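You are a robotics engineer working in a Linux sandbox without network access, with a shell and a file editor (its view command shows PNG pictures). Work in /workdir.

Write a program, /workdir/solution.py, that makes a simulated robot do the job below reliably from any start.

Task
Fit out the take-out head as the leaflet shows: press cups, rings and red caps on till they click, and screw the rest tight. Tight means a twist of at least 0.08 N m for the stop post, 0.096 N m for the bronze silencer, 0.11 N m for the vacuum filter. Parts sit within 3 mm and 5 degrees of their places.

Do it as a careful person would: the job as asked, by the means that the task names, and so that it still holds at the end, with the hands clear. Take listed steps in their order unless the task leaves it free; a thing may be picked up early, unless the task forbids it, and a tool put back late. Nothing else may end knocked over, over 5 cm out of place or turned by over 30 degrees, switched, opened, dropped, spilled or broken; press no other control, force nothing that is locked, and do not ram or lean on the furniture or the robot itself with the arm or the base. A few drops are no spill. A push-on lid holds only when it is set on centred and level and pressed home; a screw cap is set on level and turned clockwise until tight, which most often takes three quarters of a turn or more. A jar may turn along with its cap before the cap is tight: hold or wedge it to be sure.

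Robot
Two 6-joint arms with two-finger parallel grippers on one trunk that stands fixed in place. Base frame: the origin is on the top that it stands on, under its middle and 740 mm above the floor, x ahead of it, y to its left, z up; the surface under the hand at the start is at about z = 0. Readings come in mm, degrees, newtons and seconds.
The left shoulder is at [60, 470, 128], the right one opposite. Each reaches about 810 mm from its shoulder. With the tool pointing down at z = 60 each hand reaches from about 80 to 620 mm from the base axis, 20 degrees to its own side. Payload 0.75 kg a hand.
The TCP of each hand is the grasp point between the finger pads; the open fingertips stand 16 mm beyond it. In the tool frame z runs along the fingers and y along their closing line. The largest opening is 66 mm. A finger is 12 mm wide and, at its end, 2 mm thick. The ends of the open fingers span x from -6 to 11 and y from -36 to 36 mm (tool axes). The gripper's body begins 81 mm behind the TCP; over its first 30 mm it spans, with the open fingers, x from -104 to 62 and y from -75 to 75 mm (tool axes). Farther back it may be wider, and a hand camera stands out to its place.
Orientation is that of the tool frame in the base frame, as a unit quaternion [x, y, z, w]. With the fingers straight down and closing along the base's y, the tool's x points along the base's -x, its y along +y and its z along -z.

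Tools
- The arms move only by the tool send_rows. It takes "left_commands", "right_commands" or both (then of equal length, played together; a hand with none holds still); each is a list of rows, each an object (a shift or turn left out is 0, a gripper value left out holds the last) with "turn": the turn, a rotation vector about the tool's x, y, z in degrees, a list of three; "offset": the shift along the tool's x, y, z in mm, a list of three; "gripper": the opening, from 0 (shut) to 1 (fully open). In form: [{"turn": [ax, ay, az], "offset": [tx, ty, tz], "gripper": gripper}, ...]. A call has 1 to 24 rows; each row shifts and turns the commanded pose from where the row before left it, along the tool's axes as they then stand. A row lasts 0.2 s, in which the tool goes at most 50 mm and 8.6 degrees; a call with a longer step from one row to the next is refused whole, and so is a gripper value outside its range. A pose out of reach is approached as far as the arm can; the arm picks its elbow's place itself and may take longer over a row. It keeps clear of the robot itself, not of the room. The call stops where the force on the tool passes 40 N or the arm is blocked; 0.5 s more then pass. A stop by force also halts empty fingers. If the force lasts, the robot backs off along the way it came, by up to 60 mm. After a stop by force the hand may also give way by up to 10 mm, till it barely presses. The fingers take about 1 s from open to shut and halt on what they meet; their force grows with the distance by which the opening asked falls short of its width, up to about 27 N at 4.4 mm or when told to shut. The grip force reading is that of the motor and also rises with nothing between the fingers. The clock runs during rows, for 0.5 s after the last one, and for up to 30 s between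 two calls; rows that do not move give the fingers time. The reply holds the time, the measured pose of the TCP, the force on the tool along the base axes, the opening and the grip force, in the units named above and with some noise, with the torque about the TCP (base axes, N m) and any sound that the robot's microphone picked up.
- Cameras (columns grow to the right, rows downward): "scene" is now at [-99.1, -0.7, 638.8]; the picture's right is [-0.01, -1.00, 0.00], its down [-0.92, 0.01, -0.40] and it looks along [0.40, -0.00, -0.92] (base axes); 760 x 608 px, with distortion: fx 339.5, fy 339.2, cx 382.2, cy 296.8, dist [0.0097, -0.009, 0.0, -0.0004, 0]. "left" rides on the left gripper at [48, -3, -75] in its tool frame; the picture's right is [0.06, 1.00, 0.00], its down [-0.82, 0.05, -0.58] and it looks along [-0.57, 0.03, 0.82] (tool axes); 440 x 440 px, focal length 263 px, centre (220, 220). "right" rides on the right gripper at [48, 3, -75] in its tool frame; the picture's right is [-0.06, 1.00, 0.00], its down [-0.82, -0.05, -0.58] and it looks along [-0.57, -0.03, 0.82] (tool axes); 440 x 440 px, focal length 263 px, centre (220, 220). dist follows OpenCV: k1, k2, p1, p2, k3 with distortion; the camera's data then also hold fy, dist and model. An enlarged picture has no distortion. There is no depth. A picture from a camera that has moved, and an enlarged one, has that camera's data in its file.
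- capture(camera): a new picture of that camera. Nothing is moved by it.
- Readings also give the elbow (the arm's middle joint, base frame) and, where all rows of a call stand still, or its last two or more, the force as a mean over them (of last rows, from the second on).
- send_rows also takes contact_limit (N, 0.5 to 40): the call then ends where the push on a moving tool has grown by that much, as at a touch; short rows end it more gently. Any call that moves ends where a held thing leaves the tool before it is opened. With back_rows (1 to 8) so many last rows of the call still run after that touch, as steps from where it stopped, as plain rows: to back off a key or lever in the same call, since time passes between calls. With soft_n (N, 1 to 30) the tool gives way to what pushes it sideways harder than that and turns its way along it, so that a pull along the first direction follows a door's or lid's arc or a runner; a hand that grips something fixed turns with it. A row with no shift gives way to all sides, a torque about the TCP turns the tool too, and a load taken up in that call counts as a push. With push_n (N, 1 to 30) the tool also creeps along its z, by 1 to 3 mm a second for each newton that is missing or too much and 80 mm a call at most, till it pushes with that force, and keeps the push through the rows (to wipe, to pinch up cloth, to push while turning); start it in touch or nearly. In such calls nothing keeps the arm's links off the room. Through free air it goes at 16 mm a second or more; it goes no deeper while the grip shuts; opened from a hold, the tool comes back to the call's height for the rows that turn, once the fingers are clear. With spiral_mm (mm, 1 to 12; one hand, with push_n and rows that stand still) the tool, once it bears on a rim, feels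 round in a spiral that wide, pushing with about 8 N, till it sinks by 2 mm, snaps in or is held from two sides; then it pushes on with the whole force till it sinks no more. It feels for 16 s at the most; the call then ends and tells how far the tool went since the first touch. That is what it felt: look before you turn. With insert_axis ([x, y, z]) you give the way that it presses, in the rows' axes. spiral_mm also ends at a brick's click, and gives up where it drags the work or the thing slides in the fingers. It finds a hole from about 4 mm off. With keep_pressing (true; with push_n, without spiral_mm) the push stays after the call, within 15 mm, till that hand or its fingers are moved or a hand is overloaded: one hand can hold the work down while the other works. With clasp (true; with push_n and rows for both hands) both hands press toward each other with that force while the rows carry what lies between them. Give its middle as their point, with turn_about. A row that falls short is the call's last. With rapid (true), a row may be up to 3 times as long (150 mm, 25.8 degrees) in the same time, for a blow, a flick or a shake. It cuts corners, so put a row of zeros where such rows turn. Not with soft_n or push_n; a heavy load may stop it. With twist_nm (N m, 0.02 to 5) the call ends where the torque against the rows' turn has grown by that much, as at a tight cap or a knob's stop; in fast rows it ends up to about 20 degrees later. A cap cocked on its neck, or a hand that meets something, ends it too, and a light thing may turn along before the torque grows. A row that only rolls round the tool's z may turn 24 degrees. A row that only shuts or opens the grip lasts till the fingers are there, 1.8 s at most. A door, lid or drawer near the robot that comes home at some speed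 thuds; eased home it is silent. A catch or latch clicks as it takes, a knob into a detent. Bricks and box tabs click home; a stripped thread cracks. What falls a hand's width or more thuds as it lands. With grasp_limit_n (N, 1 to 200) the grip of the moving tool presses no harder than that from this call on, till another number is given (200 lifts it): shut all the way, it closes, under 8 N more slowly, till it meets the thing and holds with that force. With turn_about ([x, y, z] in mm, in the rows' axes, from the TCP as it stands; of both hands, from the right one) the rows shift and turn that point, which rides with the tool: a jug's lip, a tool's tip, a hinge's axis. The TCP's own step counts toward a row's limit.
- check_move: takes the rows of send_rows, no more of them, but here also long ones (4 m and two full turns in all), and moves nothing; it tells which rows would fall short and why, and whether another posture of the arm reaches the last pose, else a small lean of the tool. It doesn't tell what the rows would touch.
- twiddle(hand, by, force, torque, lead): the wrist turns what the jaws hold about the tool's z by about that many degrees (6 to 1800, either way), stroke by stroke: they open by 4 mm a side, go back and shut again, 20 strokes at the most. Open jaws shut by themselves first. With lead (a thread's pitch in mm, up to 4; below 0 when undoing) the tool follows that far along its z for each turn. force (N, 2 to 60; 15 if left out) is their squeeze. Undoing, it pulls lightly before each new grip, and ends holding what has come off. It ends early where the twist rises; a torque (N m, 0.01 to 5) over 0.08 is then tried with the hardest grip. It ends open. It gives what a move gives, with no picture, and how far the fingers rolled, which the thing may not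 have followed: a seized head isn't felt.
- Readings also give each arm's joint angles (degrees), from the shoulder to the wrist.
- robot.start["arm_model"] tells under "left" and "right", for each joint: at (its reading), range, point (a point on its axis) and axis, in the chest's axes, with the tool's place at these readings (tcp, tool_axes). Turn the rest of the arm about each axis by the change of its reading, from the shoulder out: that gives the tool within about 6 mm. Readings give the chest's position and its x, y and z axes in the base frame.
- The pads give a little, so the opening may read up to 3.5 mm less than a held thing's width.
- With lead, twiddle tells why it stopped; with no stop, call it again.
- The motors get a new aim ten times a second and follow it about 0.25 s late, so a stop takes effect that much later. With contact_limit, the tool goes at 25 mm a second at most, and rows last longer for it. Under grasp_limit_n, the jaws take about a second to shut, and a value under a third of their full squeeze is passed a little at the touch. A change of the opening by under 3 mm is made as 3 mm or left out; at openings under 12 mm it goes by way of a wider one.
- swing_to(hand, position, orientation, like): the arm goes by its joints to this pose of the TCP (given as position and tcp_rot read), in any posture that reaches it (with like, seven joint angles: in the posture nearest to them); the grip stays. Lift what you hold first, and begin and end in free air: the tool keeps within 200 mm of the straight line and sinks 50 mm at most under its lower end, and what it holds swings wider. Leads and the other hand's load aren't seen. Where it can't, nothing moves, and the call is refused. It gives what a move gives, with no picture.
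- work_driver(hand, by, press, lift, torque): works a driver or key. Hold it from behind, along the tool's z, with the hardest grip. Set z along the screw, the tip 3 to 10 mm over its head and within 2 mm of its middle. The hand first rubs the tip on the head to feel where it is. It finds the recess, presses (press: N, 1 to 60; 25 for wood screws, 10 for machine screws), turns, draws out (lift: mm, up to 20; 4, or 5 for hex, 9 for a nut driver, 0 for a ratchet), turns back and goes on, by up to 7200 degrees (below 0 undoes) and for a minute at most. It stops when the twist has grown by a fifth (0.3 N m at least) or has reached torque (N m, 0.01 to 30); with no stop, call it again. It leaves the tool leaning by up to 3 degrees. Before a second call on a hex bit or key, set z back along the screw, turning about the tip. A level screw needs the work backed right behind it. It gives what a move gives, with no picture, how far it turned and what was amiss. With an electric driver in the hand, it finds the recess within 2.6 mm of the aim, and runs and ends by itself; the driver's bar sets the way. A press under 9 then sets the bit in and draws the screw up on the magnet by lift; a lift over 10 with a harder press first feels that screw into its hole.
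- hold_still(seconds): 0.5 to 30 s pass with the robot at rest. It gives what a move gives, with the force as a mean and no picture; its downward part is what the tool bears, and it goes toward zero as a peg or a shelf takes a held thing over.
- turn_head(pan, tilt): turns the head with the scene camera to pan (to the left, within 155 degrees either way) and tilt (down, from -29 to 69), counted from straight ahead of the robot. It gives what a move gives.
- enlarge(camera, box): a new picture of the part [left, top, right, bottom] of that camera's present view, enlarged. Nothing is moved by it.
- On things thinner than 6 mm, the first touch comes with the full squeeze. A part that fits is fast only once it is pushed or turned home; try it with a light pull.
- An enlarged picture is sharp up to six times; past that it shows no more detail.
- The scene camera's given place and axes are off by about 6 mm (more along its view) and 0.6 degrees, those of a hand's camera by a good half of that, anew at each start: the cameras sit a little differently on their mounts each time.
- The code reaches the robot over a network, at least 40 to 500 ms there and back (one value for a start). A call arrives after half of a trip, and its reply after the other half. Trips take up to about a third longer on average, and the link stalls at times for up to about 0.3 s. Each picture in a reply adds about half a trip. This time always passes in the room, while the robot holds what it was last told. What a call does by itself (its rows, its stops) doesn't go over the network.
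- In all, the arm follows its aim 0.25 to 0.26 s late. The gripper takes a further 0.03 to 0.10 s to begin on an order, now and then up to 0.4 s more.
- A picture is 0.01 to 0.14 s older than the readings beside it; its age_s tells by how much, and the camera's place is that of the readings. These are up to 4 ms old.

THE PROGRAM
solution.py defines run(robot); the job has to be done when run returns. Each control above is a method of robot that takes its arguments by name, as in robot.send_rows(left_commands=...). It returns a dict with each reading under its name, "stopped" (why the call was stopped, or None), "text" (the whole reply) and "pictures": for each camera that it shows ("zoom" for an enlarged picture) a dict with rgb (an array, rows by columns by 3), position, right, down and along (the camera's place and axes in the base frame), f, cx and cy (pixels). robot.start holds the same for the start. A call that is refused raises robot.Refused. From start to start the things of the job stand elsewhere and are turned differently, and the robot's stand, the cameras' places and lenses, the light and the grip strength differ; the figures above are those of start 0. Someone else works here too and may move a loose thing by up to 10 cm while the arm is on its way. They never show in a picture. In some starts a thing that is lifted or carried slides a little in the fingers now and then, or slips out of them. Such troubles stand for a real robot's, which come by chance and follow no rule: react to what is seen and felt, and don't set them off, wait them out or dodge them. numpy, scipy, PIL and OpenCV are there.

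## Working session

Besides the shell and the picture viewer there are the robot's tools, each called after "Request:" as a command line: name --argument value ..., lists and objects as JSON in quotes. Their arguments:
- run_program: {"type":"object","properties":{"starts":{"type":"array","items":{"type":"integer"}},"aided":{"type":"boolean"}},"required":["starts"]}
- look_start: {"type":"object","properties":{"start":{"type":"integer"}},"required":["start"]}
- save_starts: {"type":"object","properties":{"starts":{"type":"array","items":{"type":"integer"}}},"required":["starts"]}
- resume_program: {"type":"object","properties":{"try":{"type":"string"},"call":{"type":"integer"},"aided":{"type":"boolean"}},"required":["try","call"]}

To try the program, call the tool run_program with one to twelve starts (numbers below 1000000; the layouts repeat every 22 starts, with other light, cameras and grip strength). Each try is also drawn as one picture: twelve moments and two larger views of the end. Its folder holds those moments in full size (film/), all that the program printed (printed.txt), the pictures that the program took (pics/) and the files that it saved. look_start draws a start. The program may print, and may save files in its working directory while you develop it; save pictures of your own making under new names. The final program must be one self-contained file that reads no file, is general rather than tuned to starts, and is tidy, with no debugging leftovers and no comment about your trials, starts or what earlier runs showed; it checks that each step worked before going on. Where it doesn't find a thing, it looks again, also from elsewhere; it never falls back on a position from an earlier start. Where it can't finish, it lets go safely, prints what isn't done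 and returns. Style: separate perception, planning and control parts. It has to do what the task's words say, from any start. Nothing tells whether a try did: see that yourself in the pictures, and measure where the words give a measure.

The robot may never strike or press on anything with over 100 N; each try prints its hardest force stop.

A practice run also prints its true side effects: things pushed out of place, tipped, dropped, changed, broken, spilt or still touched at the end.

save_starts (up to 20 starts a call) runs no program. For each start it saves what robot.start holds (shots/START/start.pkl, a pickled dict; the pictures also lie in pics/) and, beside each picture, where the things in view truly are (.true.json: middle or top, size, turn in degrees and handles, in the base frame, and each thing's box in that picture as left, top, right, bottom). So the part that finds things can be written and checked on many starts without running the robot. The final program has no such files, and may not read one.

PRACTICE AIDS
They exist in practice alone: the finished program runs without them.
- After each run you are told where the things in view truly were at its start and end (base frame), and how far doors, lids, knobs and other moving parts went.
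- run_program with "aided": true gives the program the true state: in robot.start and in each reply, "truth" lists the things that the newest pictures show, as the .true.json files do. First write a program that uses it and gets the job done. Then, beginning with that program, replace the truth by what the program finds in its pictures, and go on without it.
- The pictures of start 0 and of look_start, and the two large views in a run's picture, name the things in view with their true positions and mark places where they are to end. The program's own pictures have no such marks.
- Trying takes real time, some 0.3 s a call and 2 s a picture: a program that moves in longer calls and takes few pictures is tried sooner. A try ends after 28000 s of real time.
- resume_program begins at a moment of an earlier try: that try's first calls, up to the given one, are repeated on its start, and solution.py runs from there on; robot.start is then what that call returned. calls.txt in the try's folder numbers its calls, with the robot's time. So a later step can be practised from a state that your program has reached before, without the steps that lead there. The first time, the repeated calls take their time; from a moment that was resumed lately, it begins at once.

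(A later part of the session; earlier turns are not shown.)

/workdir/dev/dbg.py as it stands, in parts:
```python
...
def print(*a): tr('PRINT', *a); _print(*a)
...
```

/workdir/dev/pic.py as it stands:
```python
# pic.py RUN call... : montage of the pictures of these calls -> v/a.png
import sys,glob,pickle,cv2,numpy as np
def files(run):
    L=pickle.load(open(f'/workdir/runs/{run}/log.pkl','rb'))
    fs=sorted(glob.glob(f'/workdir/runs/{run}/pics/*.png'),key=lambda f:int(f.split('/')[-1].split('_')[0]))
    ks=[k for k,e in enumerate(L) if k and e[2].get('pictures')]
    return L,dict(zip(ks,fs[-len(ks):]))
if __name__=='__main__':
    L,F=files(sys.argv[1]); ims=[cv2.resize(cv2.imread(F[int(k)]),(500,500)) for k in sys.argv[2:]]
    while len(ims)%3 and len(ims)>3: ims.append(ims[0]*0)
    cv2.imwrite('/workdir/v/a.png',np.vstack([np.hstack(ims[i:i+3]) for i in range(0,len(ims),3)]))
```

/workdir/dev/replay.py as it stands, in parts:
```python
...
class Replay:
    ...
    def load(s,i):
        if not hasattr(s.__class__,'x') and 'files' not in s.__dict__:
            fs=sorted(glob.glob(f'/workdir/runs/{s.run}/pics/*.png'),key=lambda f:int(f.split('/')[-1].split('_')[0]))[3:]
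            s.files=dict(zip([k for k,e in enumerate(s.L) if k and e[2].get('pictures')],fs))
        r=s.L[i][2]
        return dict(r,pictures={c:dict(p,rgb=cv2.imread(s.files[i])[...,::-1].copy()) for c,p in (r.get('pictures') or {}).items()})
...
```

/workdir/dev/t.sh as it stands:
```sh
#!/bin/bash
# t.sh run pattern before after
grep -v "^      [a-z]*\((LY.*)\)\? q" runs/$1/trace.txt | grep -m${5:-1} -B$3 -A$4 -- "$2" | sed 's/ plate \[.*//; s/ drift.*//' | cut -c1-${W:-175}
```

```bash
cd /workdir; cat src/d_eyes.py
```

```text
SIDES = ('left', 'right')


def camera_frame(data):
    return frame_of(np.array([data['right'], data['down'], data['along']]).T, data['position'])


@dataclass
class View:
    """Pictures from one viewpoint; for a hand's camera, with the arm's joint readings."""
    camera: str
    pictures: list
    angles: np.ndarray = None

    def cover(self, points):
        for picture in self.pictures:
            picture.cover(points)


class Calibration:
    """Estimates the joints' offsets, the cameras' mounts and the plate's place from all fits together."""
    OFFSETS = {'left': slice(0, 6), 'right': slice(6, 12)}
    MOUNTS = {'left': slice(12, 18), 'right': slice(18, 24), 'scene': slice(24, 30)}
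    PLATE = slice(30, 33)
    JITTER = spread_of(0.15, 0.15, 0.15, 0.05, 0.05, 0.05)

    def __init__(self, start):
        chest = frame_of(np.array(start['chest axes']).T, start['chest position'])
        self.chains = {side: Chain(start['arm_model'][side], chest) for side in SIDES}
        self.given = {name: camera_frame(start['pictures'][name]) for name in self.MOUNTS}
        for side in SIDES:
            self.given[side] = inv(self.chains[side].tool) @ self.given[side]
        self.state, self.prior_state, self.pending = np.zeros(33), np.zeros(33), []
        self.spread = self.prior_spread = spread_of(
            *[2.5] * 12, *[3, 3, 3, 0.35, 0.35, 0.35] * 2, 6, 6, 10, 0.6, 0.6, 0.6, 30, 30, 15)

    def offsets(self, side):
        return self.state[self.OFFSETS[side]]

    def mount(self, name, state=None):
        return self.given[name] @ nudge((self.state if state is None else state)[self.MOUNTS[name]])

    def camera(self, view, state=None):
        state = self.state if state is None else state
        if view.camera == 'scene':
            return self.mount('scene', state)
        tool = self.chains[view.camera].forward(view.angles + state[self.OFFSETS[view.camera]])
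        return tool @ self.mount(view.camera, state)

    def plate(self, state=None):
        x, y, yaw = (self.state if state is None else state)[self.PLATE]
        return frame((x, y, 0), (0, 0, yaw))

    def linearised(self, predict, pose, name):
        """The step from a pose to the predicted one, its Jacobian, and the spread that no state explains."""
        back = inv(pose)
        step = step_of(back @ predict(self.state))
        changed = [step_of(back @ predict(self.state + change)) for change in np.eye(33) / 100]
        jacobian = (np.array(changed) - step).T * 100
        by_camera = jacobian[:, self.MOUNTS[name]]
        return step, jacobian, by_camera @ self.JITTER @ by_camera.T

    def expect(self, predict, name):
        """The predicted pose of a body in a camera's frame, and its spread."""
        pose = predict(self.state)
        _, jacobian, jitter = self.linearised(predict, pose, name)
        return pose, jacobian @ self.spread @ jacobian.T + 25 * jitter

    def add(self, predict, fit, name, doubt=0):
        """Takes in a fit of a body whose pose in a camera's frame is predicted from the state."""
        self.pending.append((predict, fit, name, doubt))
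        for _ in range(4):
            information = inv(self.prior_spread)
            pull = information @ (self.prior_state - self.state)
            for predict, fit, name, doubt in self.pending:
                step, jacobian, jitter = self.linearised(predict, fit.pose, name)
                softening = inv(np.eye(6) + fit.information @ (jitter + doubt))
                information += jacobian.T @ softening @ fit.information @ jacobian
                pull += jacobian.T @ softening @ (fit.pull - fit.information @ step)
            change = np.linalg.solve(information, pull)
            self.state, self.spread = self.state + change, inv(information)
            if abs(change).max() < 0.1:
                break

    def loosen(self, plate_mm, side=None):
        """Closes the fits so far, and allows that the plate has slid and an arm has changed its posture."""
        noise = np.zeros(33)
        noise[self.PLATE] = plate_mm, plate_mm, plate_mm / 2
        if side:
            noise[self.OFFSETS[side]] = 0.04
        self.spread = self.prior_spread = self.spread + spread_of(*noise)
        self.prior_state, self.pending = self.state.copy(), []

    def place_plate(self, pose):
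        self.state[self.PLATE] = pose[0, 3], pose[1, 3], np.degrees(np.arctan2(pose[1, 0], pose[0, 0]))
        self.loosen(30)


class Mishap(Exception):
    """A step didn't work out."""


class Eyes:
    """Takes the pictures and keeps track of where everything is."""
    NEAR_HAND = [110, 90, 330, 310]

    def __init__(self, robot):
        self.robot, self.calibration = robot, Calibration(robot.start)
        self.gains = {camera: white_balance(data['rgb']) for camera, data in robot.start['pictures'].items()}
        self.sites, self.parts, self.leaflet = leaflet_sites(), [], None

    @property
    def plate(self):
        return self.calibration.plate()

    def seat(self, site):
        return carry(self.plate, site.seat[:3, 3])

    def loose(self, kind):
        return [part for part in self.parts if part.kind is kind]

    def shoot(self, camera, box=None):
        reply = self.robot.enlarge(camera=camera, box=box) if box else self.robot.capture(camera=camera)
        return next(iter(reply['pictures'].values()))

    def scene_view(self):
        """The whole table, and both halves of the area within reach enlarged."""
        size, gains = self.robot.start['pictures']['scene']['rgb'].shape[1::-1], self.gains['scene']
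        whole = Picture(self.shoot('scene', [0, 0, *size]), gains)
        view, to_camera = View('scene', [whole]), inv(self.calibration.mount('scene'))
        for side in (1, -1):
            corners = whole.project(carry(to_camera, box_points((-70, 470), (-50 * side, 500 * side), 0)))
            box = np.clip([corners.min(0), corners.max(0)], 0, whole.size)
            view.pictures.append(Picture(self.shoot('scene', box.astype(int).ravel().tolist()), gains))
        return view

    def hand_view(self, arm, wide=True, close=True, calibrate=False):
        """Pictures of an arm's camera with the fingers masked."""
        shots = [self.shoot(arm.side, box) for box, wanted in ((None, wide), (self.NEAR_HAND, close)) if wanted]
        view = View(arm.side, [Picture(shot, self.gains[arm.side]) for shot in shots], arm.angles)
        if calibrate:
            self.sight_fingers(view, arm.opening)
        for hull in finger_hulls(arm.opening):
            view.cover(carry(inv(self.calibration.mount(arm.side)), hull))
        return view

    def sight_fingers(self, view, opening):
        """Corrects the camera's mount by where the fingers show."""
        def predict(state):
            return inv(self.calibration.mount(view.camera, state))

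        def outline(eye, _):
            return finger_outline(opening, eye)

        pose, spread = self.calibration.expect(predict, view.camera)
        fit = align(view.pictures, outline, pose, spread, (8, 5, 3, 2, 1, 0.6))
        if fit.support > 0.6:
            self.calibration.add(predict, fit, view.camera)

    def sight_pole(self, view):
        """Corrects the scene camera's place by where the foot of the robot's pole shows."""
        def predict(state):
            return inv(self.calibration.mount('scene', state))

        pose, spread = self.calibration.expect(predict, 'scene')
        shifts = box_points(about(30, 2), about(30, 2), 0)
        _, pose = best_pose(view.pictures[0], pose, silhouette_marks(POLE_FOOT, pose, 3), shifts)
        fit = align(view.pictures, POLE_FOOT.outline, pose, spread, (4, 3, 2, 1.5))
        if fit.support > 0.55:
            self.calibration.add(predict, fit, 'scene', doubt=spread_of(1.5, 1, 15, 5, 5, 5))

    def sight_plate(self, view, lost=False):
        """Fits the plate and corrects the calibration by it. Tells whether that worked."""
        def predict(state):
            return inv(self.calibration.camera(view, state)) @ self.calibration.plate(state)

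        def outline(eye, spacing):
            return plate_outline(self.sites, eye, spacing)

        pose, spread = self.calibration.expect(predict, view.camera)
        fit = None if lost else align(view.pictures, outline, pose, spread, (5, 3, 2, 1.2, 0.8))
        if lost or fit.support < 0.7:
            shifts = box_points(about(44, 4), about(44, 4), about(16, 8) if lost else 0)
            turns = box_points(0, 0, about(14, 2))
            _, pose = best_pose(view.pictures[0], pose, plate_marks(self.sites, 5), shifts, turns)
            spread = spread + spread_of(8, 8, 0.5, 0.2, 0.2, 3)
            fit = align(view.pictures, outline, pose, spread, (12, 8, 5, 3, 2, 1.2, 0.8))
        if fit.support < 0.55 or fit.match < 55:
            return False
        doubt = spread_of(0.5, 0.5, 2, 0.3, 0.8, 0.1) if view.camera == 'scene' else 0
        self.calibration.add(predict, fit, view.camera, doubt)
        return True

    def find_plate(self, view):
        """Searches the whole view for the plate. Tells whether it shows."""
        picture, camera = view.pictures[0], self.calibration.camera(view)
        _, rough = best_pose(picture, inv(camera), plate_marks(self.sites, 9)[:2],
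                             box_points(np.arange(30, 480, 8), about(320, 8), 0), box_points(0, 0, about(90, 4)))
        score, pose = best_pose(picture, rough, plate_marks(self.sites, 5), box_points(about(12, 2), about(12, 2), 0),
                                box_points(0, 0, np.r_[about(5, 1), about(5, 1) + 180]))
        if score < 0.55:
            return False
        self.calibration.place_plate(camera @ pose)
        return self.sight_plate(view)

    def find_leaflet(self, view):
        camera = self.calibration.camera(view)
        score, pose = best_pose(view.pictures[0], inv(camera), leaflet_marks(),
                                box_points(np.arange(200, 520, 6), about(400, 10), 0), box_points(0, 0, about(40, 2)))
        if score > 0.6:
            self.leaflet = camera @ pose

    def find_parts(self, view, places):
        """The loose parts that rest at any of these places, on the table or on the plate."""
        camera, plate = self.calibration.camera(view), self.plate
        to_camera = inv(camera)
        fixtures = [carry(plate, solid.hull() + place) for solid, place in plate_solids(self.sites)]
        for points in fixtures + [POLE_FOOT.hull()]:
            if carry(to_camera, points)[:, 2].min() > 10:
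                view.cover(carry(to_camera, points))
        free = norm(places[:, :2], axis=1) > POLE_FOOT.radius + 5
        for chain in self.calibration.chains.values():
            free &= norm(places[:, :2] - chain.shoulder[:2], axis=1) > 95
        if self.leaflet is not None:
            x, y, _ = carry(inv(self.leaflet), places).T
            free &= (x < -3) | (abs(y) > LEAFLET_HALF + x)
        on_plate = (abs(carry(inv(plate), places)[:, :2]) < PLATE_HALF).all(1)
        places = (places + np.outer(on_plate, (0, 0, PLATE_TOP)))[free]
        kinds = {site.kind for site in self.sites if not site.filled}
        found = [part for kind in KINDS if kind in kinds for part in parts_among(view.pictures, camera, kind, places)]
        return without_doubles(found)

    def survey(self):
        """Finds everything anew with the scene camera. Tells whether the plate shows."""
        view = self.scene_view()
        if self.leaflet is None:
            self.sight_pole(view)
        plate_shows = self.find_plate(view)
        self.find_leaflet(view)
        found = self.find_parts(view, box_points(np.arange(-70, 600, 6), about(570, 6), 0))
        found.sort(key=lambda part: -part.quality - 0.1 * part.upright)
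        self.parts = []
        for kind in KINDS:
            wanted = sum(site.kind is kind and not site.filled for site in self.sites)
            self.parts += [part for part in found if part.kind is kind][:wanted]
        return plate_shows

    def sight_parts(self, view, middle, span):
        """Finds the parts round this point anew, and gives them."""
        seen = self.find_parts(view, middle * (1, 1, 0) + box_points(about(span, 4), about(span, 4), 0))
        self.parts = seen + [old for old in self.parts
                             if all(norm(old.middle - new.middle) > 1.5 * new.kind.solid.radius for new in seen)]
        return seen

    def sight_around(self, view, part):
        """Finds this part and its neighbours anew, and gives it as it is now."""
        kind, camera = part.kind, self.calibration.camera(view)
        self.parts.remove(part)
        same = [new for new in self.sight_parts(view, part.middle, 80)
                if new.kind is kind and norm(new.middle - part.middle) < 20]
        new = min(same, key=lambda new: norm(new.middle - part.middle), default=None)
        if new is None:
            new = fit_resting(view.pictures, camera, kind, part.pose)
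            if new is None:
                raise Mishap(f'the {kind.name} is not where it was')
            self.parts.append(new)
        elif new.pose[:3, 2] @ part.pose[:3, 2] < 0 and (kind.solid.groove or kind.solid.socket):
            end_for_end = fit_resting(view.pictures, camera, kind, new.pose @ kind.solid.turned(180))
            new.pose = (end_for_end or new).pose
        return new

    def sight_again(self, view, part):
        """Refines where a part rests."""
        seen = fit_resting(view.pictures, self.calibration.camera(view), part.kind, part.pose)
        if seen is None:
            raise Mishap(f'the {part.kind.name} is not between the fingers')
        part.pose = seen.pose

    def sight_held(self, view, arm):
        """Measures how the part sits in the fingers, where it may have slid, and masks it. Tells whether it shows."""
        kind, mount = arm.held.kind, self.calibration.mount(arm.side)
        known, spread = inv(mount) @ arm.held.pose, spread_of(2, 0.5, 1.5, 1, 4, 0.01)

        def refined(pose):
            return align(view.pictures[-1:], kind.solid.outline, pose, spread, (3, 2, 1, 0.6, 0.6),
                         masked=False, width=kind.squash, width_spread=0.1 if kind.squash < 1 else 1e-4)

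        def moved(fit):
            return norm(step_of(inv(known) @ fit.pose) * (1, 1, 1, 0.4, 0.4, 0))

        def merit(fit):
            return fit.match * (1 - 0.015 * moved(fit))

        nearby, far_off = (box_points(0, 0, about(4, 4)), 8), (box_points(about(5, 5), 0, np.arange(-8, 17, 4)), 16)
        for slides, most_turn in (nearby, far_off):
            fit = max((refined(inv(mount) @ frame(slide) @ arm.held.pose @ kind.solid.turned(turn))
                       for slide in slides for turn in about(most_turn, 8)), key=merit)
            fit = refined(refined(fit.pose).pose)
            if fit.support > 0.92 and moved(fit) < 2:
                break
        if fit.support < 0.6:
            return False
        arm.held.pose = mount @ fit.pose
        view.cover(carry(fit.pose, kind.solid.hull()))
        return True

    def sight_fitted(self, view, site):
        """How far a part stands above its seat."""
        self.sight_plate(view)
        seat = inv(self.calibration.camera(view)) @ self.plate @ site.seat
        spread = spread_of(0.4, 0.4, 3, 1.5, 1.5, 0.01)
        fits = [align(view.pictures, site.kind.solid.outline, seat @ frame((0, 0, gap)), spread, (4, 3, 2, 1.2, 0.8))
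                for gap in (0, 5, 10)]
        fit = max(fits, key=lambda fit: fit.match)
        if fit.support < 0.5:
            site.filled = site.done = False
            raise Mishap(f'the {site.kind.name} is not on its pin')
        return step_of(inv(seat) @ fit.pose)[2]
```

```bash
cd /workdir; W=200 dev/t.sh 037_start669 "Setback" 22 40
```

```text
   #511 sight_held True foot [ 1.48 -0.1  23.32] pivot 0.3 sup 1.00 len 49 m 73 w 1.00 step [ 0.    0.   -0.    0.01 -0.01  0.  ]
   #512 bear {'sink': 2.5} [ 0.87  0.5  10.39] F [0.6, 2.8, 6.4] w 13.9
   #513 bear {'sink': 2.5} [0.83 0.61 8.3 ] F [-0.1, 2.6, 7.3] w 13.9
   #514 bear {'sink': 2.5} [0.73 0.29 7.08] F [0.1, 3.8, 6.5] w 13.9
   #515 bear {'sink': 2.5} [0.31 0.29 5.08] F [0.1, 2.3, 5.6] w 13.9
   #516 bear {'sink': 2.5} [ 0.39 -0.12  2.99] F [0.4, 3.3, 6.0] w 13.9
   #517 bear {'sink': 2.5} [ 0.36 -0.01  1.  ] F [-0.2, 3.3, 7.7] w 13.9
   #518 bear {'sink': 1.5} [0.46 0.1  0.81] F [0.4, 3.8, 11.4] w 13.9
   #519 bear {'sink': 1.0, 'force': 2.0} [0.46 0.1  0.71] F [-2.0, -3.4, 11.4] w 13.9
      >> #520 ['heard: snap']
   #520 bear {'sink': 1.0, 'force': 4.0} [ 0.06 -0.12 -0.21] F [-1.2, -1.2, 16.3] w 13.9
   #525 sight_plate right True sup 1.00 len 345 m 414 w 1.00 step [-0.39 -0.02  0.03 -0.01  0.16  0.01]
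   #525 sight_fitted gap -0.29 best 1.00
#526 fit =========== bronze silencer (36, -72) t=761
#526 pick silencer q1.00 [  -7.  -268.2   19.2]
   #526 reachable right roll 0 lean 0 place None clr 44.1 cost -10.9 rank 0
   #528 plan_route n 11 clr 34 to [213. 108. 135.   0.   0.   0.]
   #530 settle miss [-1.09 -0.72 -3.87]
   #531 sight_around silencer q0.98 [  -6.  -267.5   18.9] moved [ 0.98  0.69 -0.25] n=4
   #534 settle miss [-0.08 -0.04  0.53]
   #535 sight_again silencer q0.98 [  -5.7 -267.9   19.1] sup 0.98 len 128 m 208 w 1.00 step [ 0.34 -0.3   0.2   0.11 -0.21  0.  ]
      >> #537 ['stopped in row 9 (right hand): the held thing left the tool; the commanded pose is now the measured one']
PRINT Setback: the right arm was stopped: stopped in row 9 (right hand): the held thing left the tool; the commanded pose is now the measured one
   #539 plan_route n 16 clr 70 to [230.   0. 230.   0.   0.   0.]
   #543 sight_plate scene True sup 0.96 len 807 m 1075 w 1.00 step [-0.15 -0.42  0.38  0.19  0.62  0.02]
   #543 survey
#544 fit =========== bronze silencer (36, -72) t=788
#544 pick silencer q1.00 [  -6.3 -270.7   19.1]
   #544 reachable right roll 0 lean 0 place None clr 43.9 cost -10.9 rank 0
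   #545 plan_route n 16 clr 69 to [210. 108. 135.   0.   0.   0.]
   #547 settle miss [-0.05  2.37  2.89]
   #548 sight_around silencer q1.00 [  -4.9 -269.8   19. ] moved [ 1.46  0.85 -0.1 ] n=4
   #549 settle miss [-0.53 -0.14  0.27]
   #550 sight_again silencer q1.00 [  -5.2 -270.2   19.3] sup 0.98 len 130 m 211 w 1.00 step [-0.22 -0.36  0.25  0.11 -0.21  0.  ]
   #552 pick right w 19.5 held [-0.12  0.   28.22] pivot 0
   #552 plan_stroke (np.int64(150), np.int64(-150))
   #552 plan_route n 16 clr 37 to [336.  66. 135. 150.   0.   0.]
   #554 settle miss [-1.44  0.53 -1.74]
   #556 sight_held True foot [-0.15 -0.12 28.41] pivot 0.5 sup 0.92 len 100 m 185 w 1.00 step [ 0.   -0.01 -0.   -0.02  0.   -0.  ]
   #556 sight_plate right True sup 0.99 len 234 m 339 w 1.00 step [ 2.06  0.27  0.51 -0.   -0.03  0.06]
   #557 settle miss [-0.41  0.31  0.03]
   #558 sight_held True foot [-0.85 -0.25 28.68] pivot 1.2 sup 0.88 len 91 m 165 w 1.00 step [ 0.7  -0.12 -0.24 -0.19 -0.86 -0.  ]
   #564 settle miss [-0.26  0.01  0.45]
   #565 sight_held True foot [-0.16 -0.13 28.47] pivot 0.4 sup 0.91 len 94 m 171 w 1.00 step [-0.    0.01  0.01  0.01 -0.   -0.  ]
   #566 bear {'sink': 2.5} [ 0.24 -0.69  7.07] F [-0.2, 1.5, 6.0] w 19.5
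   #567 bear {'sink': 2.5} [-0.11 -0.71  4.16] F [1.1, 2.6, 4.1] w 19.5
   #568 bear {'sink': 2.5} [-0.11 -0.7   4.07] F [-0.3, 2.0, 18.2] w 19.5
   #569 bear {'sink': 1.0, 'force': 2.0} [-0.11 -0.7   4.07] F [1.6, 3.6, 20.7] w 19.5
   #570 roll 300 roll -149 tz 0.00 z 63.2 w 19.5
   #573 roll -300 roll 150 tz 0.06 z 63.3 w 31.6
   #575 roll 300 roll -149 tz 0.05 z 62.1 w 19.5
   #577 roll -300 roll 150 tz -0.03 z 62.6 w 31.6
   #579 roll 300 roll -149 tz -0.02 z 61.7 w 19.5
   #581 roll -300 roll 150 tz 0.05 z 62.1 w 31.3
      >> #583 ['stopped in row 11 (right hand): the torque grew by the amount asked; the commanded pose is now the measured one']
   #583 roll 300 roll -24 tz -0.21 z 61.6 w 19.5
   #584 roll 5 roll -26 tz 0.15 z 61.7 w 19.5
   #585 roll 5 roll -31 tz 0.26 z 61.7 w 19.5
   #586 roll 5 roll -36 tz 0.28 z 61.6 w 19.2
PRINT The bronze silencer took a twist of 0.19 N m; 0.096 are needed.
   #590 sight_plate right True sup 0.96 len 297 m 417 w 1.00 step [ 0.45 -0.55 -0.19  0.19  0.09  0.04]
   #590 sight_fitted gap 0.73 best 0.75
#591 fit =========== vacuum filter (36, 70) t=883
```

```bash
cd /workdir; python3 - <<'E'
import pickle,numpy as np
L=pickle.load(open('runs/037_start668/log.pkl','rb'))
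print(type(L),len(L))
for i in range(768,793):
    e=L[i]
    if i==768: print(type(e), e.keys() if hasattr(e,'keys') else [type(x) for x in e])
E
sed -n 768,795p runs/037_start668/calls.txt | cut -c1-150; cat pic.py
```

```text
<class 'list'> 1040
<class 'tuple'> [<class 'str'>, <class 'dict'>, <class 'dict'>]
768 1243.0 s check_move
769 1243.4 s check_move
770 1243.7 s check_move
771 1244.0 s check_move
772 1245.5 s send_rows
773 1251.0 s send_rows
774 1253.7 s send_rows
775 1253.9 s capture
776 1256.9 s send_rows
777 1258.9 s send_rows
778 1261.4 s send_rows
779 1261.7 s enlarge
780 1264.1 s send_rows
781 1266.5 s send_rows
782 1266.8 s enlarge
783 1268.3 s send_rows
784 1271.4 s send_rows
785 1272.5 s check_move
786 1278.2 s send_rows
787 1280.5 s send_rows
788 1282.8 s send_rows
789 1283.9 s check_move
790 1286.8 s send_rows
791 1288.8 s send_rows
792 1291.2 s send_rows
793 1291.5 s enlarge
794 1294.3 s send_rows
795 1295.3 s send_rowscat: pic.py: No such file or directory
```

View /workdir/runs/037_start668/pics/000_scene.png

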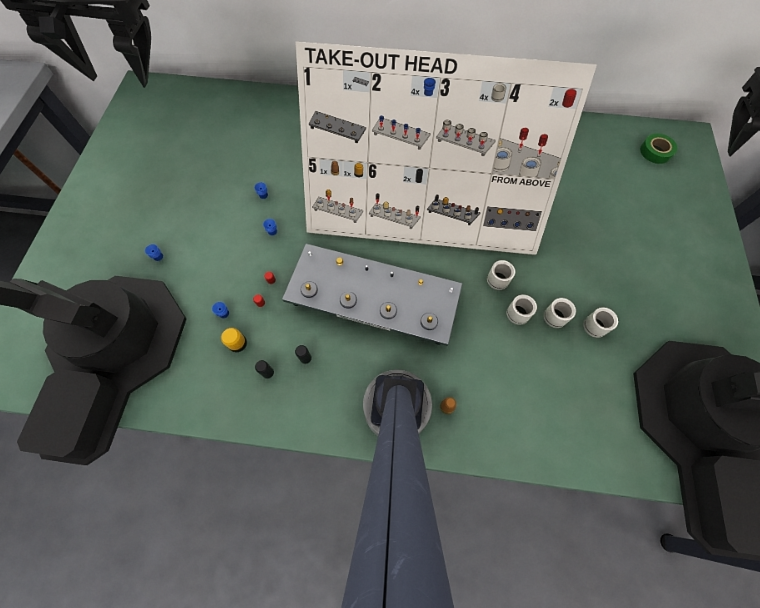

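```bash
cd /workdir; python3 - <<'E'
import pickle,numpy as np
L=pickle.load(open('runs/037_start668/log.pkl','rb'))
for i in list(range(771,775))+list(range(783,793)):
    n,a,r=L[i]
    rows=a.get('right_commands')
    print(i,n,len(rows) if rows else '', r.get('right_position'), r.get('right_joint angles'), r.get('right_force'), r.get('stopped'))
    t=r.get('text','')
    print('    ',[l for l in t.split('\n') if not l.startswith(('left','right','chest','t:','head'))][:4])
E
ls; ls dev
```

```text
771 check_move 17 None None None None
     ['every row is in reach']
772 send_rows 1 [299.6, -466.1, 235.2] [-0.8, -25.0, 0.0, 113.2, 2.1, 88.2, 0.4] [1.2, 1.0, 1.9] None
     []
773 send_rows 23 [-1.7, -99.7, 136.5] [107.1, -13.4, 0.0, 132.9, -35.8, 25.5, 54.2] [-2.5, 11.6, 0.5] None
     []
774 send_rows 9 [-2.4, -100.3, 80.2] [107.4, -6.0, 0.0, 138.4, -61.0, 16.9, 81.4] [-2.1, 0.8, 4.9] None
     []
783 send_rows 1 [-2.1, -84.3, 27.3] [104.8, 5.4, 0.0, 137.3, -91.1, 11.1, 110.9] [-0.8, -1.2, 5.5] None
     []
784 send_rows 11 [-9.9, -81.8, 142.7] [104.9, -11.1, 0.0, 129.2, -24.2, 23.3, 41.2] [0.4, 1.3, -8.8] None
     []
785 check_move 18 None None None None
     ['every row is in reach']
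786 send_rows 24 [310.2, -307.3, 130.2] [40.7, -10.6, 0.0, 121.7, -12.6, 65.8, 93.5] [-1.7, -1.4, -5.3] None
     []
787 send_rows 7 [319.8, -388.2, 115.4] [35.2, -3.4, 0.0, 121.3, -25.0, 78.4, 119.0] [-6.8, -5.3, -2.4] None
     []
788 send_rows 8 [320.8, -387.3, 56.5] [35.4, 4.1, 0.0, 125.9, -26.8, 68.5, 127.0] [1.4, 1.9, 4.6] None
     []
789 check_move 18 None None None None
     ['every row is in reach']
790 send_rows 10 [323.9, -389.0, 130.3] [34.8, -4.4, 0.0, 119.2, -25.1, 80.7, 120.1] [0.3, 1.0, -8.0] None
     []
791 send_rows 6 [339.9, -411.3, 128.9] [35.0, -3.5, 0.0, 121.9, -35.0, 78.7, 128.4] [-0.7, -1.9, 2.2] None
     []
792 send_rows 8 [340.8, -408.7, 66.6] [35.3, 4.1, 0.0, 126.9, -37.1, 68.7, 136.7] [0.2, 1.4, 5.0] None
     []
b.sh
clean_0730.py
data
dev
mont.py
pics
runs
shots
solution.py
src
src_021
src_bak_0530
start0
v
T6.pkl
T6b.pkl
a1.py
a10.py
a11.py
a12.py
a13.py
a14.py
a15.py
a16.py
a17.py
a18.py
a19.py
a2.py
a3.py
a4.py
a5.py
a6.py
a7.py
a8.py
a9.py
b1.py
b10.py
b2.py
b3.py
b4.py
b5.py
b6.py
b7.py
b8.py
b9.py
base.py
c1.py
c2.py
c3.py
c4.py
c5.py
c6.py
c7.py
c8.py
d1.py
d2.py
d3.py
d4.py
d5.py
d6.py
d7.py
d8.py
d9.py
dbg.py
dump.py
e1.py
e10.py
e11.py
e12.py
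e2.py
e3.py
e4.py
e5.py
e6.py
e7.py
e8.py
e9.py
ev.py
faults.py
fit.py
kin.py
lib.py
only_prepare.py
p.py
pic.py
replay.py
resume.py
snap.py
snap_021_start0_100.pkl
snap_021_start3_100.pkl
snap_023_start8_509.pkl
snap_023_start8_520.pkl
snap_032_start223_573.pkl
snap_032_start223_835.pkl
sub.py
t.sh
x.py
x1.py
x2.py
x3.py
```

```bash
cd /workdir; sed -n 47,62p runs/037_start665/trace.txt | cut -c1-120; grep -n "sight_around" runs/037_start665/trace.txt | head -9 | cut -c1-150; sed -n 302,311p runs/037_start665/trace.txt | cut -c1-120; cat src/c_see.py
```

```text
   #50 survey plate [193.16 -10.15 -24.86] leaflet [344. 100.  -4.]
      cup q1.00 [205.1 335.8  12.4]
      cup q1.00 [333.7 363.4  12.4]
      cup q1.00 [251.8 280.8  12.4]
      cup q1.00 [263.8 187.8  12.3]
      ring q1.00 [ 153.5 -362.6   18.2]
      ring q1.00 [ 305.3 -223.6   18. ]
      ring q1.00 [ 186.8 -258.    18.2]
      ring q1.00 [ 118.6 -255.9   18.2]
      cap q1.00 [139.  183.8   9.9]
      cap q1.00 [142.  220.1  10. ]
      silencer q0.98 [  50.7 -141.2   19.3]
      filter q0.97 [ 59.6 249.5  20.4]
      post q1.00 [ 11.  232.2  20.9]
      post q1.00 [ 79.5 199.4  20.9]
#51 fit =========== suction cup (-28, -102) t=93
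67:   #55 sight_around cup q1.00 [263.5 188.2  12.8] moved [-0.24  0.41  0.45] n=15
86:   #80 sight_around cup q0.93 [120.3  37.9  10.9] moved [ 0.28  1.94 -1.59] n=15
119:   #124 sight_around cup q1.00 [251.8 281.3  13.4] moved [-0.06  0.49  1.  ] n=14
146:   #164 sight_around cup q1.00 [205.9 335.3  14.2] moved [ 0.77 -0.51  1.81] n=13
176:   #200 sight_around cup q1.00 [334.5 363.9  13.4] moved [ 0.84 -0.25  0.51] n=12
206:   #252 sight_around ring q1.00 [ 118.7 -254.9   19.1] moved [0.06 0.98 0.85] n=11
237:   #299 sight_around ring q1.00 [ 304.7 -222.7   17.9] moved [-0.58  0.88 -0.16] n=10
270:   #351 sight_around ring q1.00 [ 154.  -362.4   18.8] moved [0.44 0.27 0.66] n=9
315:   #396 sight_around ring q1.00 [ 186.2 -257.6   18.4] moved [-0.77  0.26  0.46] n=7
   #391 survey plate [192.85  -9.93 -24.9 ] leaflet [344. 100.  -4.]
      ring q1.00 [ 186.9 -257.9   18. ]
      cap q1.00 [141.7 220.1  10. ]
      cap q0.97 [138.7 183.8   9.9]
      silencer q0.98 [  50.6 -141.    19.2]
      filter q0.98 [ 59.3 249.5  20.3]
      post q1.00 [ 10.7 232.1  20.9]
      post q0.98 [ 79.2 199.4  20.9]
#392 fit =========== centring ring (-28, 102) t=656
#392 pick ring q1.00 [ 186.9 -257.9   18. ]


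# ======================================================================================================
# Perception
# ======================================================================================================

def tones_of(colours):
    logs = np.log(np.maximum(colours, 0) + 8)
    return logs[..., 0] - logs[..., 1], logs[..., 2] - logs[..., 1], colours.mean(-1)


def white_balance(rgb):
    """The gains for red, green and blue that give the table's top its usual tone in a camera's pictures."""
    colours = cv2.GaussianBlur(np.asarray(rgb, np.float32), (0, 0), 1.5)
    red, blue, light = tones_of(colours)
    table = (green(red, blue, light) > 0.5) & (light > 50)
    if table.mean() < 0.02:
        return np.ones(3, np.float32)
    cast = np.clip([np.median(red[table]) + 0.22, 0, np.median(blue[table]) + 0.15], -0.1, 0.1)
    return (np.clip(130 / np.percentile(light[table], 75), 0.75, 1.5) * np.exp(-1.07 * cast)).astype(np.float32)


class Picture:
    """An undistorted picture with its lens, and a mask of what can't be trusted in it."""

    def __init__(self, data, gains):
        self.colours = cv2.GaussianBlur(np.asarray(data['rgb'], np.float32), (0, 0), 0.7) * gains
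        self.focal, self.centre = data['f'], np.array([data['cx'], data['cy']])
        self.size = np.array(self.colours.shape[1::-1])
        self.clear = np.ones(self.colours.shape[:2], np.float32)
        self.maps = {}

    def project(self, points):
        return points[..., :2] / np.maximum(points[..., 2:], 1.0) * self.focal + self.centre

    @staticmethod
    def read(image, pixels, outside=0.0, how=cv2.INTER_LINEAR):
        """The image's values at a two-dimensional array of pixels."""
        return cv2.remap(image, (np.clip(pixels, -9, 9999) - 0.5).astype(np.float32), None, how,
                         borderMode=cv2.BORDER_CONSTANT, borderValue=outside)

    def cover(self, points):
        """Masks the convex hull of these points of the camera's frame."""
        corners = cv2.convexHull(np.clip(self.project(points), -9999, 9999).astype(np.int32))
        cv2.fillConvexPoly(self.clear, corners, 0.0)
        cv2.polylines(self.clear, [corners], True, 0.0, 5)

    def map_of(self, colour):
        if colour not in self.maps:
            self.maps[colour] = colour(*tones_of(self.colours)).astype(np.float32)
        return self.maps[colour] * self.clear

    def shows(self, point, margin):
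        pixel = self.project(point)
        return (pixel > margin).all() and (pixel < self.size - margin).all()

    def find_edges(self, pose, edges, reach, masked):
        """Searches along the normals. Gives the shifts in mm, whether found, whether in view, and mm a pixel."""
        points, normals = carry(pose, edges.points), edges.normals @ pose[:3, :3].T
        pixels = self.project(points)
        slope = (self.project(points + 0.01 * normals) - pixels) * 100
        grain = 1 / np.maximum(norm(slope, axis=1), 1e-3)
        reach = np.clip(reach / np.median(grain), 2.0, 30.0)
        steps = np.arange(-np.ceil(reach) - 3, np.ceil(reach) + 3.1, 0.5)
        lines = pixels[:, None] + steps[None, :, None] * unit(slope)[:, None]
        shown = (points[:, 2] > 20) & (pixels > 4).all(1) & (pixels < self.size - 4).all(1)
        colours = self.read(self.colours, np.clip(lines, 2, self.size - 2), how=cv2.INTER_CUBIC)
        change = norm(colours[:, 2:] - colours[:, :-2], axis=2)
        before, strength, after = change[:, 4:-6], change[:, 5:-5], change[:, 6:-4]
        score = np.where((strength >= before) & (strength > after) & (strength > 5), strength / (strength + 25), 0)
        if edges.inside is not None:
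            tones = tones_of(colours)
            inside = edges.inside(*tones)
            outside = edges.outside(*tones) if edges.outside else 1 - inside
            if edges.inside is pale:
                outside = 0.5 + outside / 2
            gate = inside[:, 1:-11] * outside[:, 11:-1]
            score *= gate * (gate > 0.2)
        clear = self.read(self.clear, lines) > 0.9
        unmasked = clear[:, len(steps) // 2 - 3] & clear[:, len(steps) // 2 + 3]
        if masked or edges.inside in (dark, dark_or_brass):
            score *= clear[:, 3:-9] & clear[:, 9:-3]
            shown &= unmasked
        steps = steps[6:-6]
        best = np.arange(len(points)), (score * np.exp(-(steps / reach) ** 2)).argmax(1)
        bend = np.minimum(before[best] - 2 * strength[best] + after[best], -1e-6)
        shifts = (steps[best[1]] + 0.25 * (before[best] - after[best]) / bend) * grain
        found = shown & (score[best] > 0)
        return shifts, found, found | (shown & unmasked), grain


@dataclass
class Fit:
    pose: np.ndarray          # the body in the camera's frame
    information: np.ndarray   # what the edges alone tell about a step from that pose
    pull: np.ndarray          # information times the step that they ask for
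    width: float              # the body's scale along its y
    support: float            # the share of its silhouette in view that lies on edges
    length: float             # mm of silhouette that lie on edges
    match: float              # mm of all its outline that lie on edges, counted by how closely


def align(pictures, outline, pose, spread, reaches, masked=True, width=1.0, width_spread=1e-4):
    """Moves a body's outline onto the edges in pictures from one viewpoint.

    The outline is a function of the eye's place; spread is the covariance of a step of the body's pose.
    The last picture is the sharpest and serves wherever it shows the body.
    """
    prior = np.diag(np.r_[np.zeros(6), width_spread ** -2])
    prior[:6, :6] = inv(spread)
    state, fit = np.zeros(7), Fit(pose, np.zeros((6, 6)), np.zeros(6), width, 0.0, 0.0, 0.0)
    for reach in reaches:
        current, scale = pose @ nudge(state[:6]), np.array([1, width + state[6], 1])
        eye = inv(current)[:3, 3]
        spacing = np.clip(3 * norm(eye) / pictures[-1].focal, 1.0, 2.5)
        rows, shifts, noise, on_edge, in_view = [], [], [], 0, 0
        for edges in outline(eye / scale, spacing):
            edges = Edges(edges.points * scale, unit(edges.normals / scale), edges.inside, edges.outside)
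            for picture in reversed(pictures):
                if not len(edges.points):
                    break
                shift, found, shown, grain = picture.find_edges(current, edges, reach, masked)
                points, normals = edges.points[found], edges.normals[found]
                rows.append(np.c_[normals, np.radians(np.cross(points, normals)), points[:, 1] * normals[:, 1]])
                shifts.append(shift[found])
                noise.append((0.1 + 0.35 * grain[found]) * (1 if edges.inside else 1.5))
                if edges.inside:
                    on_edge += (found & (abs(shift) < 0.3 + 0.9 * grain)).sum()
                    in_view += shown.sum()
                edges = edges.where(~shown)
        if not on_edge and not sum(map(len, shifts)):
            return fit
        rows, shifts, noise, step = np.vstack(rows), np.concatenate(shifts), np.concatenate(noise), np.zeros(7)
        for _ in range(4):
            tolerance = np.maximum(1.5 * noise, reach / 4)
            weights = spacing / 4 / noise ** 2 / (1 + ((shifts - rows @ step) / tolerance) ** 2) ** 2
            information, pull = rows.T @ (rows * weights[:, None]), rows.T @ (weights * shifts)
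            step = np.linalg.solve(information + prior, pull - prior @ state)
        refined = current @ nudge(step[:6])
        state = np.r_[step_of(inv(pose) @ refined), state[6] + step[6]]
        fit = Fit(refined, information[:6, :6], (pull - information @ step)[:6], width + state[6],
                  on_edge / max(in_view, 1), on_edge * spacing, 4 * (weights * noise ** 2).sum())
    return fit


def spread_of(*deviations):
    return np.diag(np.square(deviations))


def about(span, step):
    return np.arange(-(span // step), span // step + 1) * step


def scan(picture, pose, marks, shifts, turns=((0, 0, 0),)):
    """Scores a body's marks for each shift and turn of its pose. Gives the scores and these steps."""
    maps = {colour: picture.map_of(colour) for _, colour, _ in marks}
    moved = (shifts @ pose[:3, :3].T).astype(np.float32)[:, None]
    scores, steps = [], []
    for turn in turns:
        turned = pose @ frame(turn=turn)
        scores.append(np.zeros(len(shifts)))
        for points, colour, weight in marks:
            pixels = picture.project(carry(turned, points).astype(np.float32) + moved)
            scores[-1] += weight * picture.read(maps[colour], pixels).mean(1)
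        steps.append(np.c_[shifts, np.tile(turn, (len(shifts), 1))])
    return np.concatenate(scores) / max(sum(max(weight, 0) for _, _, weight in marks), 1), np.vstack(steps)


def best_pose(picture, pose, marks, shifts, turns=((0, 0, 0),)):
    scores, steps = scan(picture, pose, marks, shifts, turns)
    return scores.max(), pose @ nudge(steps[scores.argmax()])


def silhouette_marks(solid, pose, margin):
    """Marks just inside and just outside a body that has this pose in the camera's frame."""
    marks = []
    for edges in solid.outline(inv(pose)[:3, 3], 2.5):
        if edges.inside and len(edges.points):
            marks += [(edges.points - margin * edges.normals, edges.inside, len(edges.points)),
                      (edges.points + margin * edges.normals, edges.inside, -len(edges.points))]
    return marks


def resting_poses(solid):
    """The ways in which a part can rest round the origin: on its foot, on its side or on its head."""
    lying = [frame((0, 0, solid.radius - solid.height / 2), (0, 0, yaw)) @ solid.turned(90)
             for yaw in range(0, 360, 20)]
    return [np.eye(4)] + lying + ([] if solid.groove else [solid.turned(180)])


def foot_sign(pictures, solid, pose):
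    """How clearly the groove or the socket shows where it should for this pose in the camera's frame."""
    def brightness(circles):
        points = carry(pose, np.array(circles))
        picture = sharpest(pictures, points.mean((0, 1)), 15)
        return np.median(picture.read(picture.colours, picture.project(points)).mean(2), 1) + 1

    eye = inv(pose)[:3, 3]
    if solid.groove:
        angles = np.arctan2(eye[1], eye[0]) + np.radians(about(20, 4))
        arc = np.c_[solid.radius * np.cos(angles), solid.radius * np.sin(angles), 0 * angles + solid.groove]
        lights = brightness([arc + (0, 0, shift) for shift in about(4.5, 0.5)])
        return (1 - lights[4:-4] / np.minimum(lights[:-8], lights[8:])).max()
    if solid.socket and eye[2] < -0.5 * norm(eye):
        inner, outer = brightness([solid.circle(share * solid.radius, 0, 99)[0] for share in (0.2, 0.72)])
        return 0.8 - inner / outer
    return 0.0


def sharpest(pictures, point, margin):
    return [picture for picture in pictures if picture is pictures[0] or picture.shows(point, margin)][-1]


def fit_resting(pictures, camera, kind, pose):
    """Fits a part that rests near this pose. Gives None if it isn't there."""
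    solid = kind.solid
    spread = spread_of(1, 5, 5, 10, 3, 0.01) if Part(kind, pose).lying else spread_of(5, 5, 1, 0.3, 0.3, 0.01)
    fit = align(pictures, solid.outline, inv(camera) @ pose, spread, (4, 2.5, 1.5, 1, 0.7))
    if fit.support < 0.55 or fit.length < 1.2 * (solid.radius + solid.height):
        return None
    other_way = fit.pose @ solid.turned(180)
    flipped = foot_sign(pictures, solid, other_way) > foot_sign(pictures, solid, fit.pose) + 0.1
    return Part(kind, camera @ (other_way if flipped else fit.pose), fit.support)


def part_near(pictures, camera, kind, place):
    """The part of this kind that rests near the place, or None."""
    picture = sharpest(pictures, carry(inv(camera), place), 40)
    margin = max(1.2, norm(camera[:3, 3] - place) / picture.focal * 1.6)
    shifts, guesses = box_points(about(14, 2), about(14, 2), 0), []
    for rest in resting_poses(kind.solid):
        pose = inv(camera) @ frame(place) @ rest
        score, pose = best_pose(picture, pose, silhouette_marks(kind.solid, pose, margin), shifts @ rest[:3, :3])
        guesses.append((score + (0.06 if rest[2, 2] > 0.9 else 0), camera @ pose))
        if guesses[0][0] > 0.92:
            break
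    guesses.sort(key=lambda guess: -guess[0])
    parts = [fit_resting(pictures, camera, kind, pose) for score, pose in guesses[:4] if score > 0.4]
    parts = [part for part in parts if part and part.quality > (0.65 if part.upright else 0.82)]
    return max(parts, key=lambda part: part.quality + 0.05 * part.upright, default=None)


def parts_among(pictures, camera, kind, places):
    """The parts of this kind that rest at any of these places."""
    solid = kind.solid
    rough = [(solid.circle(0.8 * solid.radius, 0.6 * solid.height, 9)[0], kind.mark, 1),
             (solid.circle(1.3 * np.hypot(solid.radius, solid.height / 2) + 5, solid.height / 2, 9)[0], kind.mark, -1)]
    scores, found = scan(pictures[0], inv(camera), rough, places)[0], []
    for _ in range(10):
        if scores.max() < 0.35:
            break
        place = places[scores.argmax()]
        scores[norm(places - place, axis=1) < 1.5 * solid.radius + 8] = 0
        found.append(part_near(pictures, camera, kind, place))
    return list(filter(None, found))


def without_doubles(parts):
    """Of parts that overlap, keeps the one that explains most."""
    kept = []
    for part in sorted(parts, key=lambda part: -part.quality ** 2 * part.kind.solid.radius ** 0.5):
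        if all(norm((part.middle - other.middle)[:2]) > 0.9 * (part.kind.solid.radius + other.kind.solid.radius)
               for other in kept):
            kept.append(part)
    return kept
```

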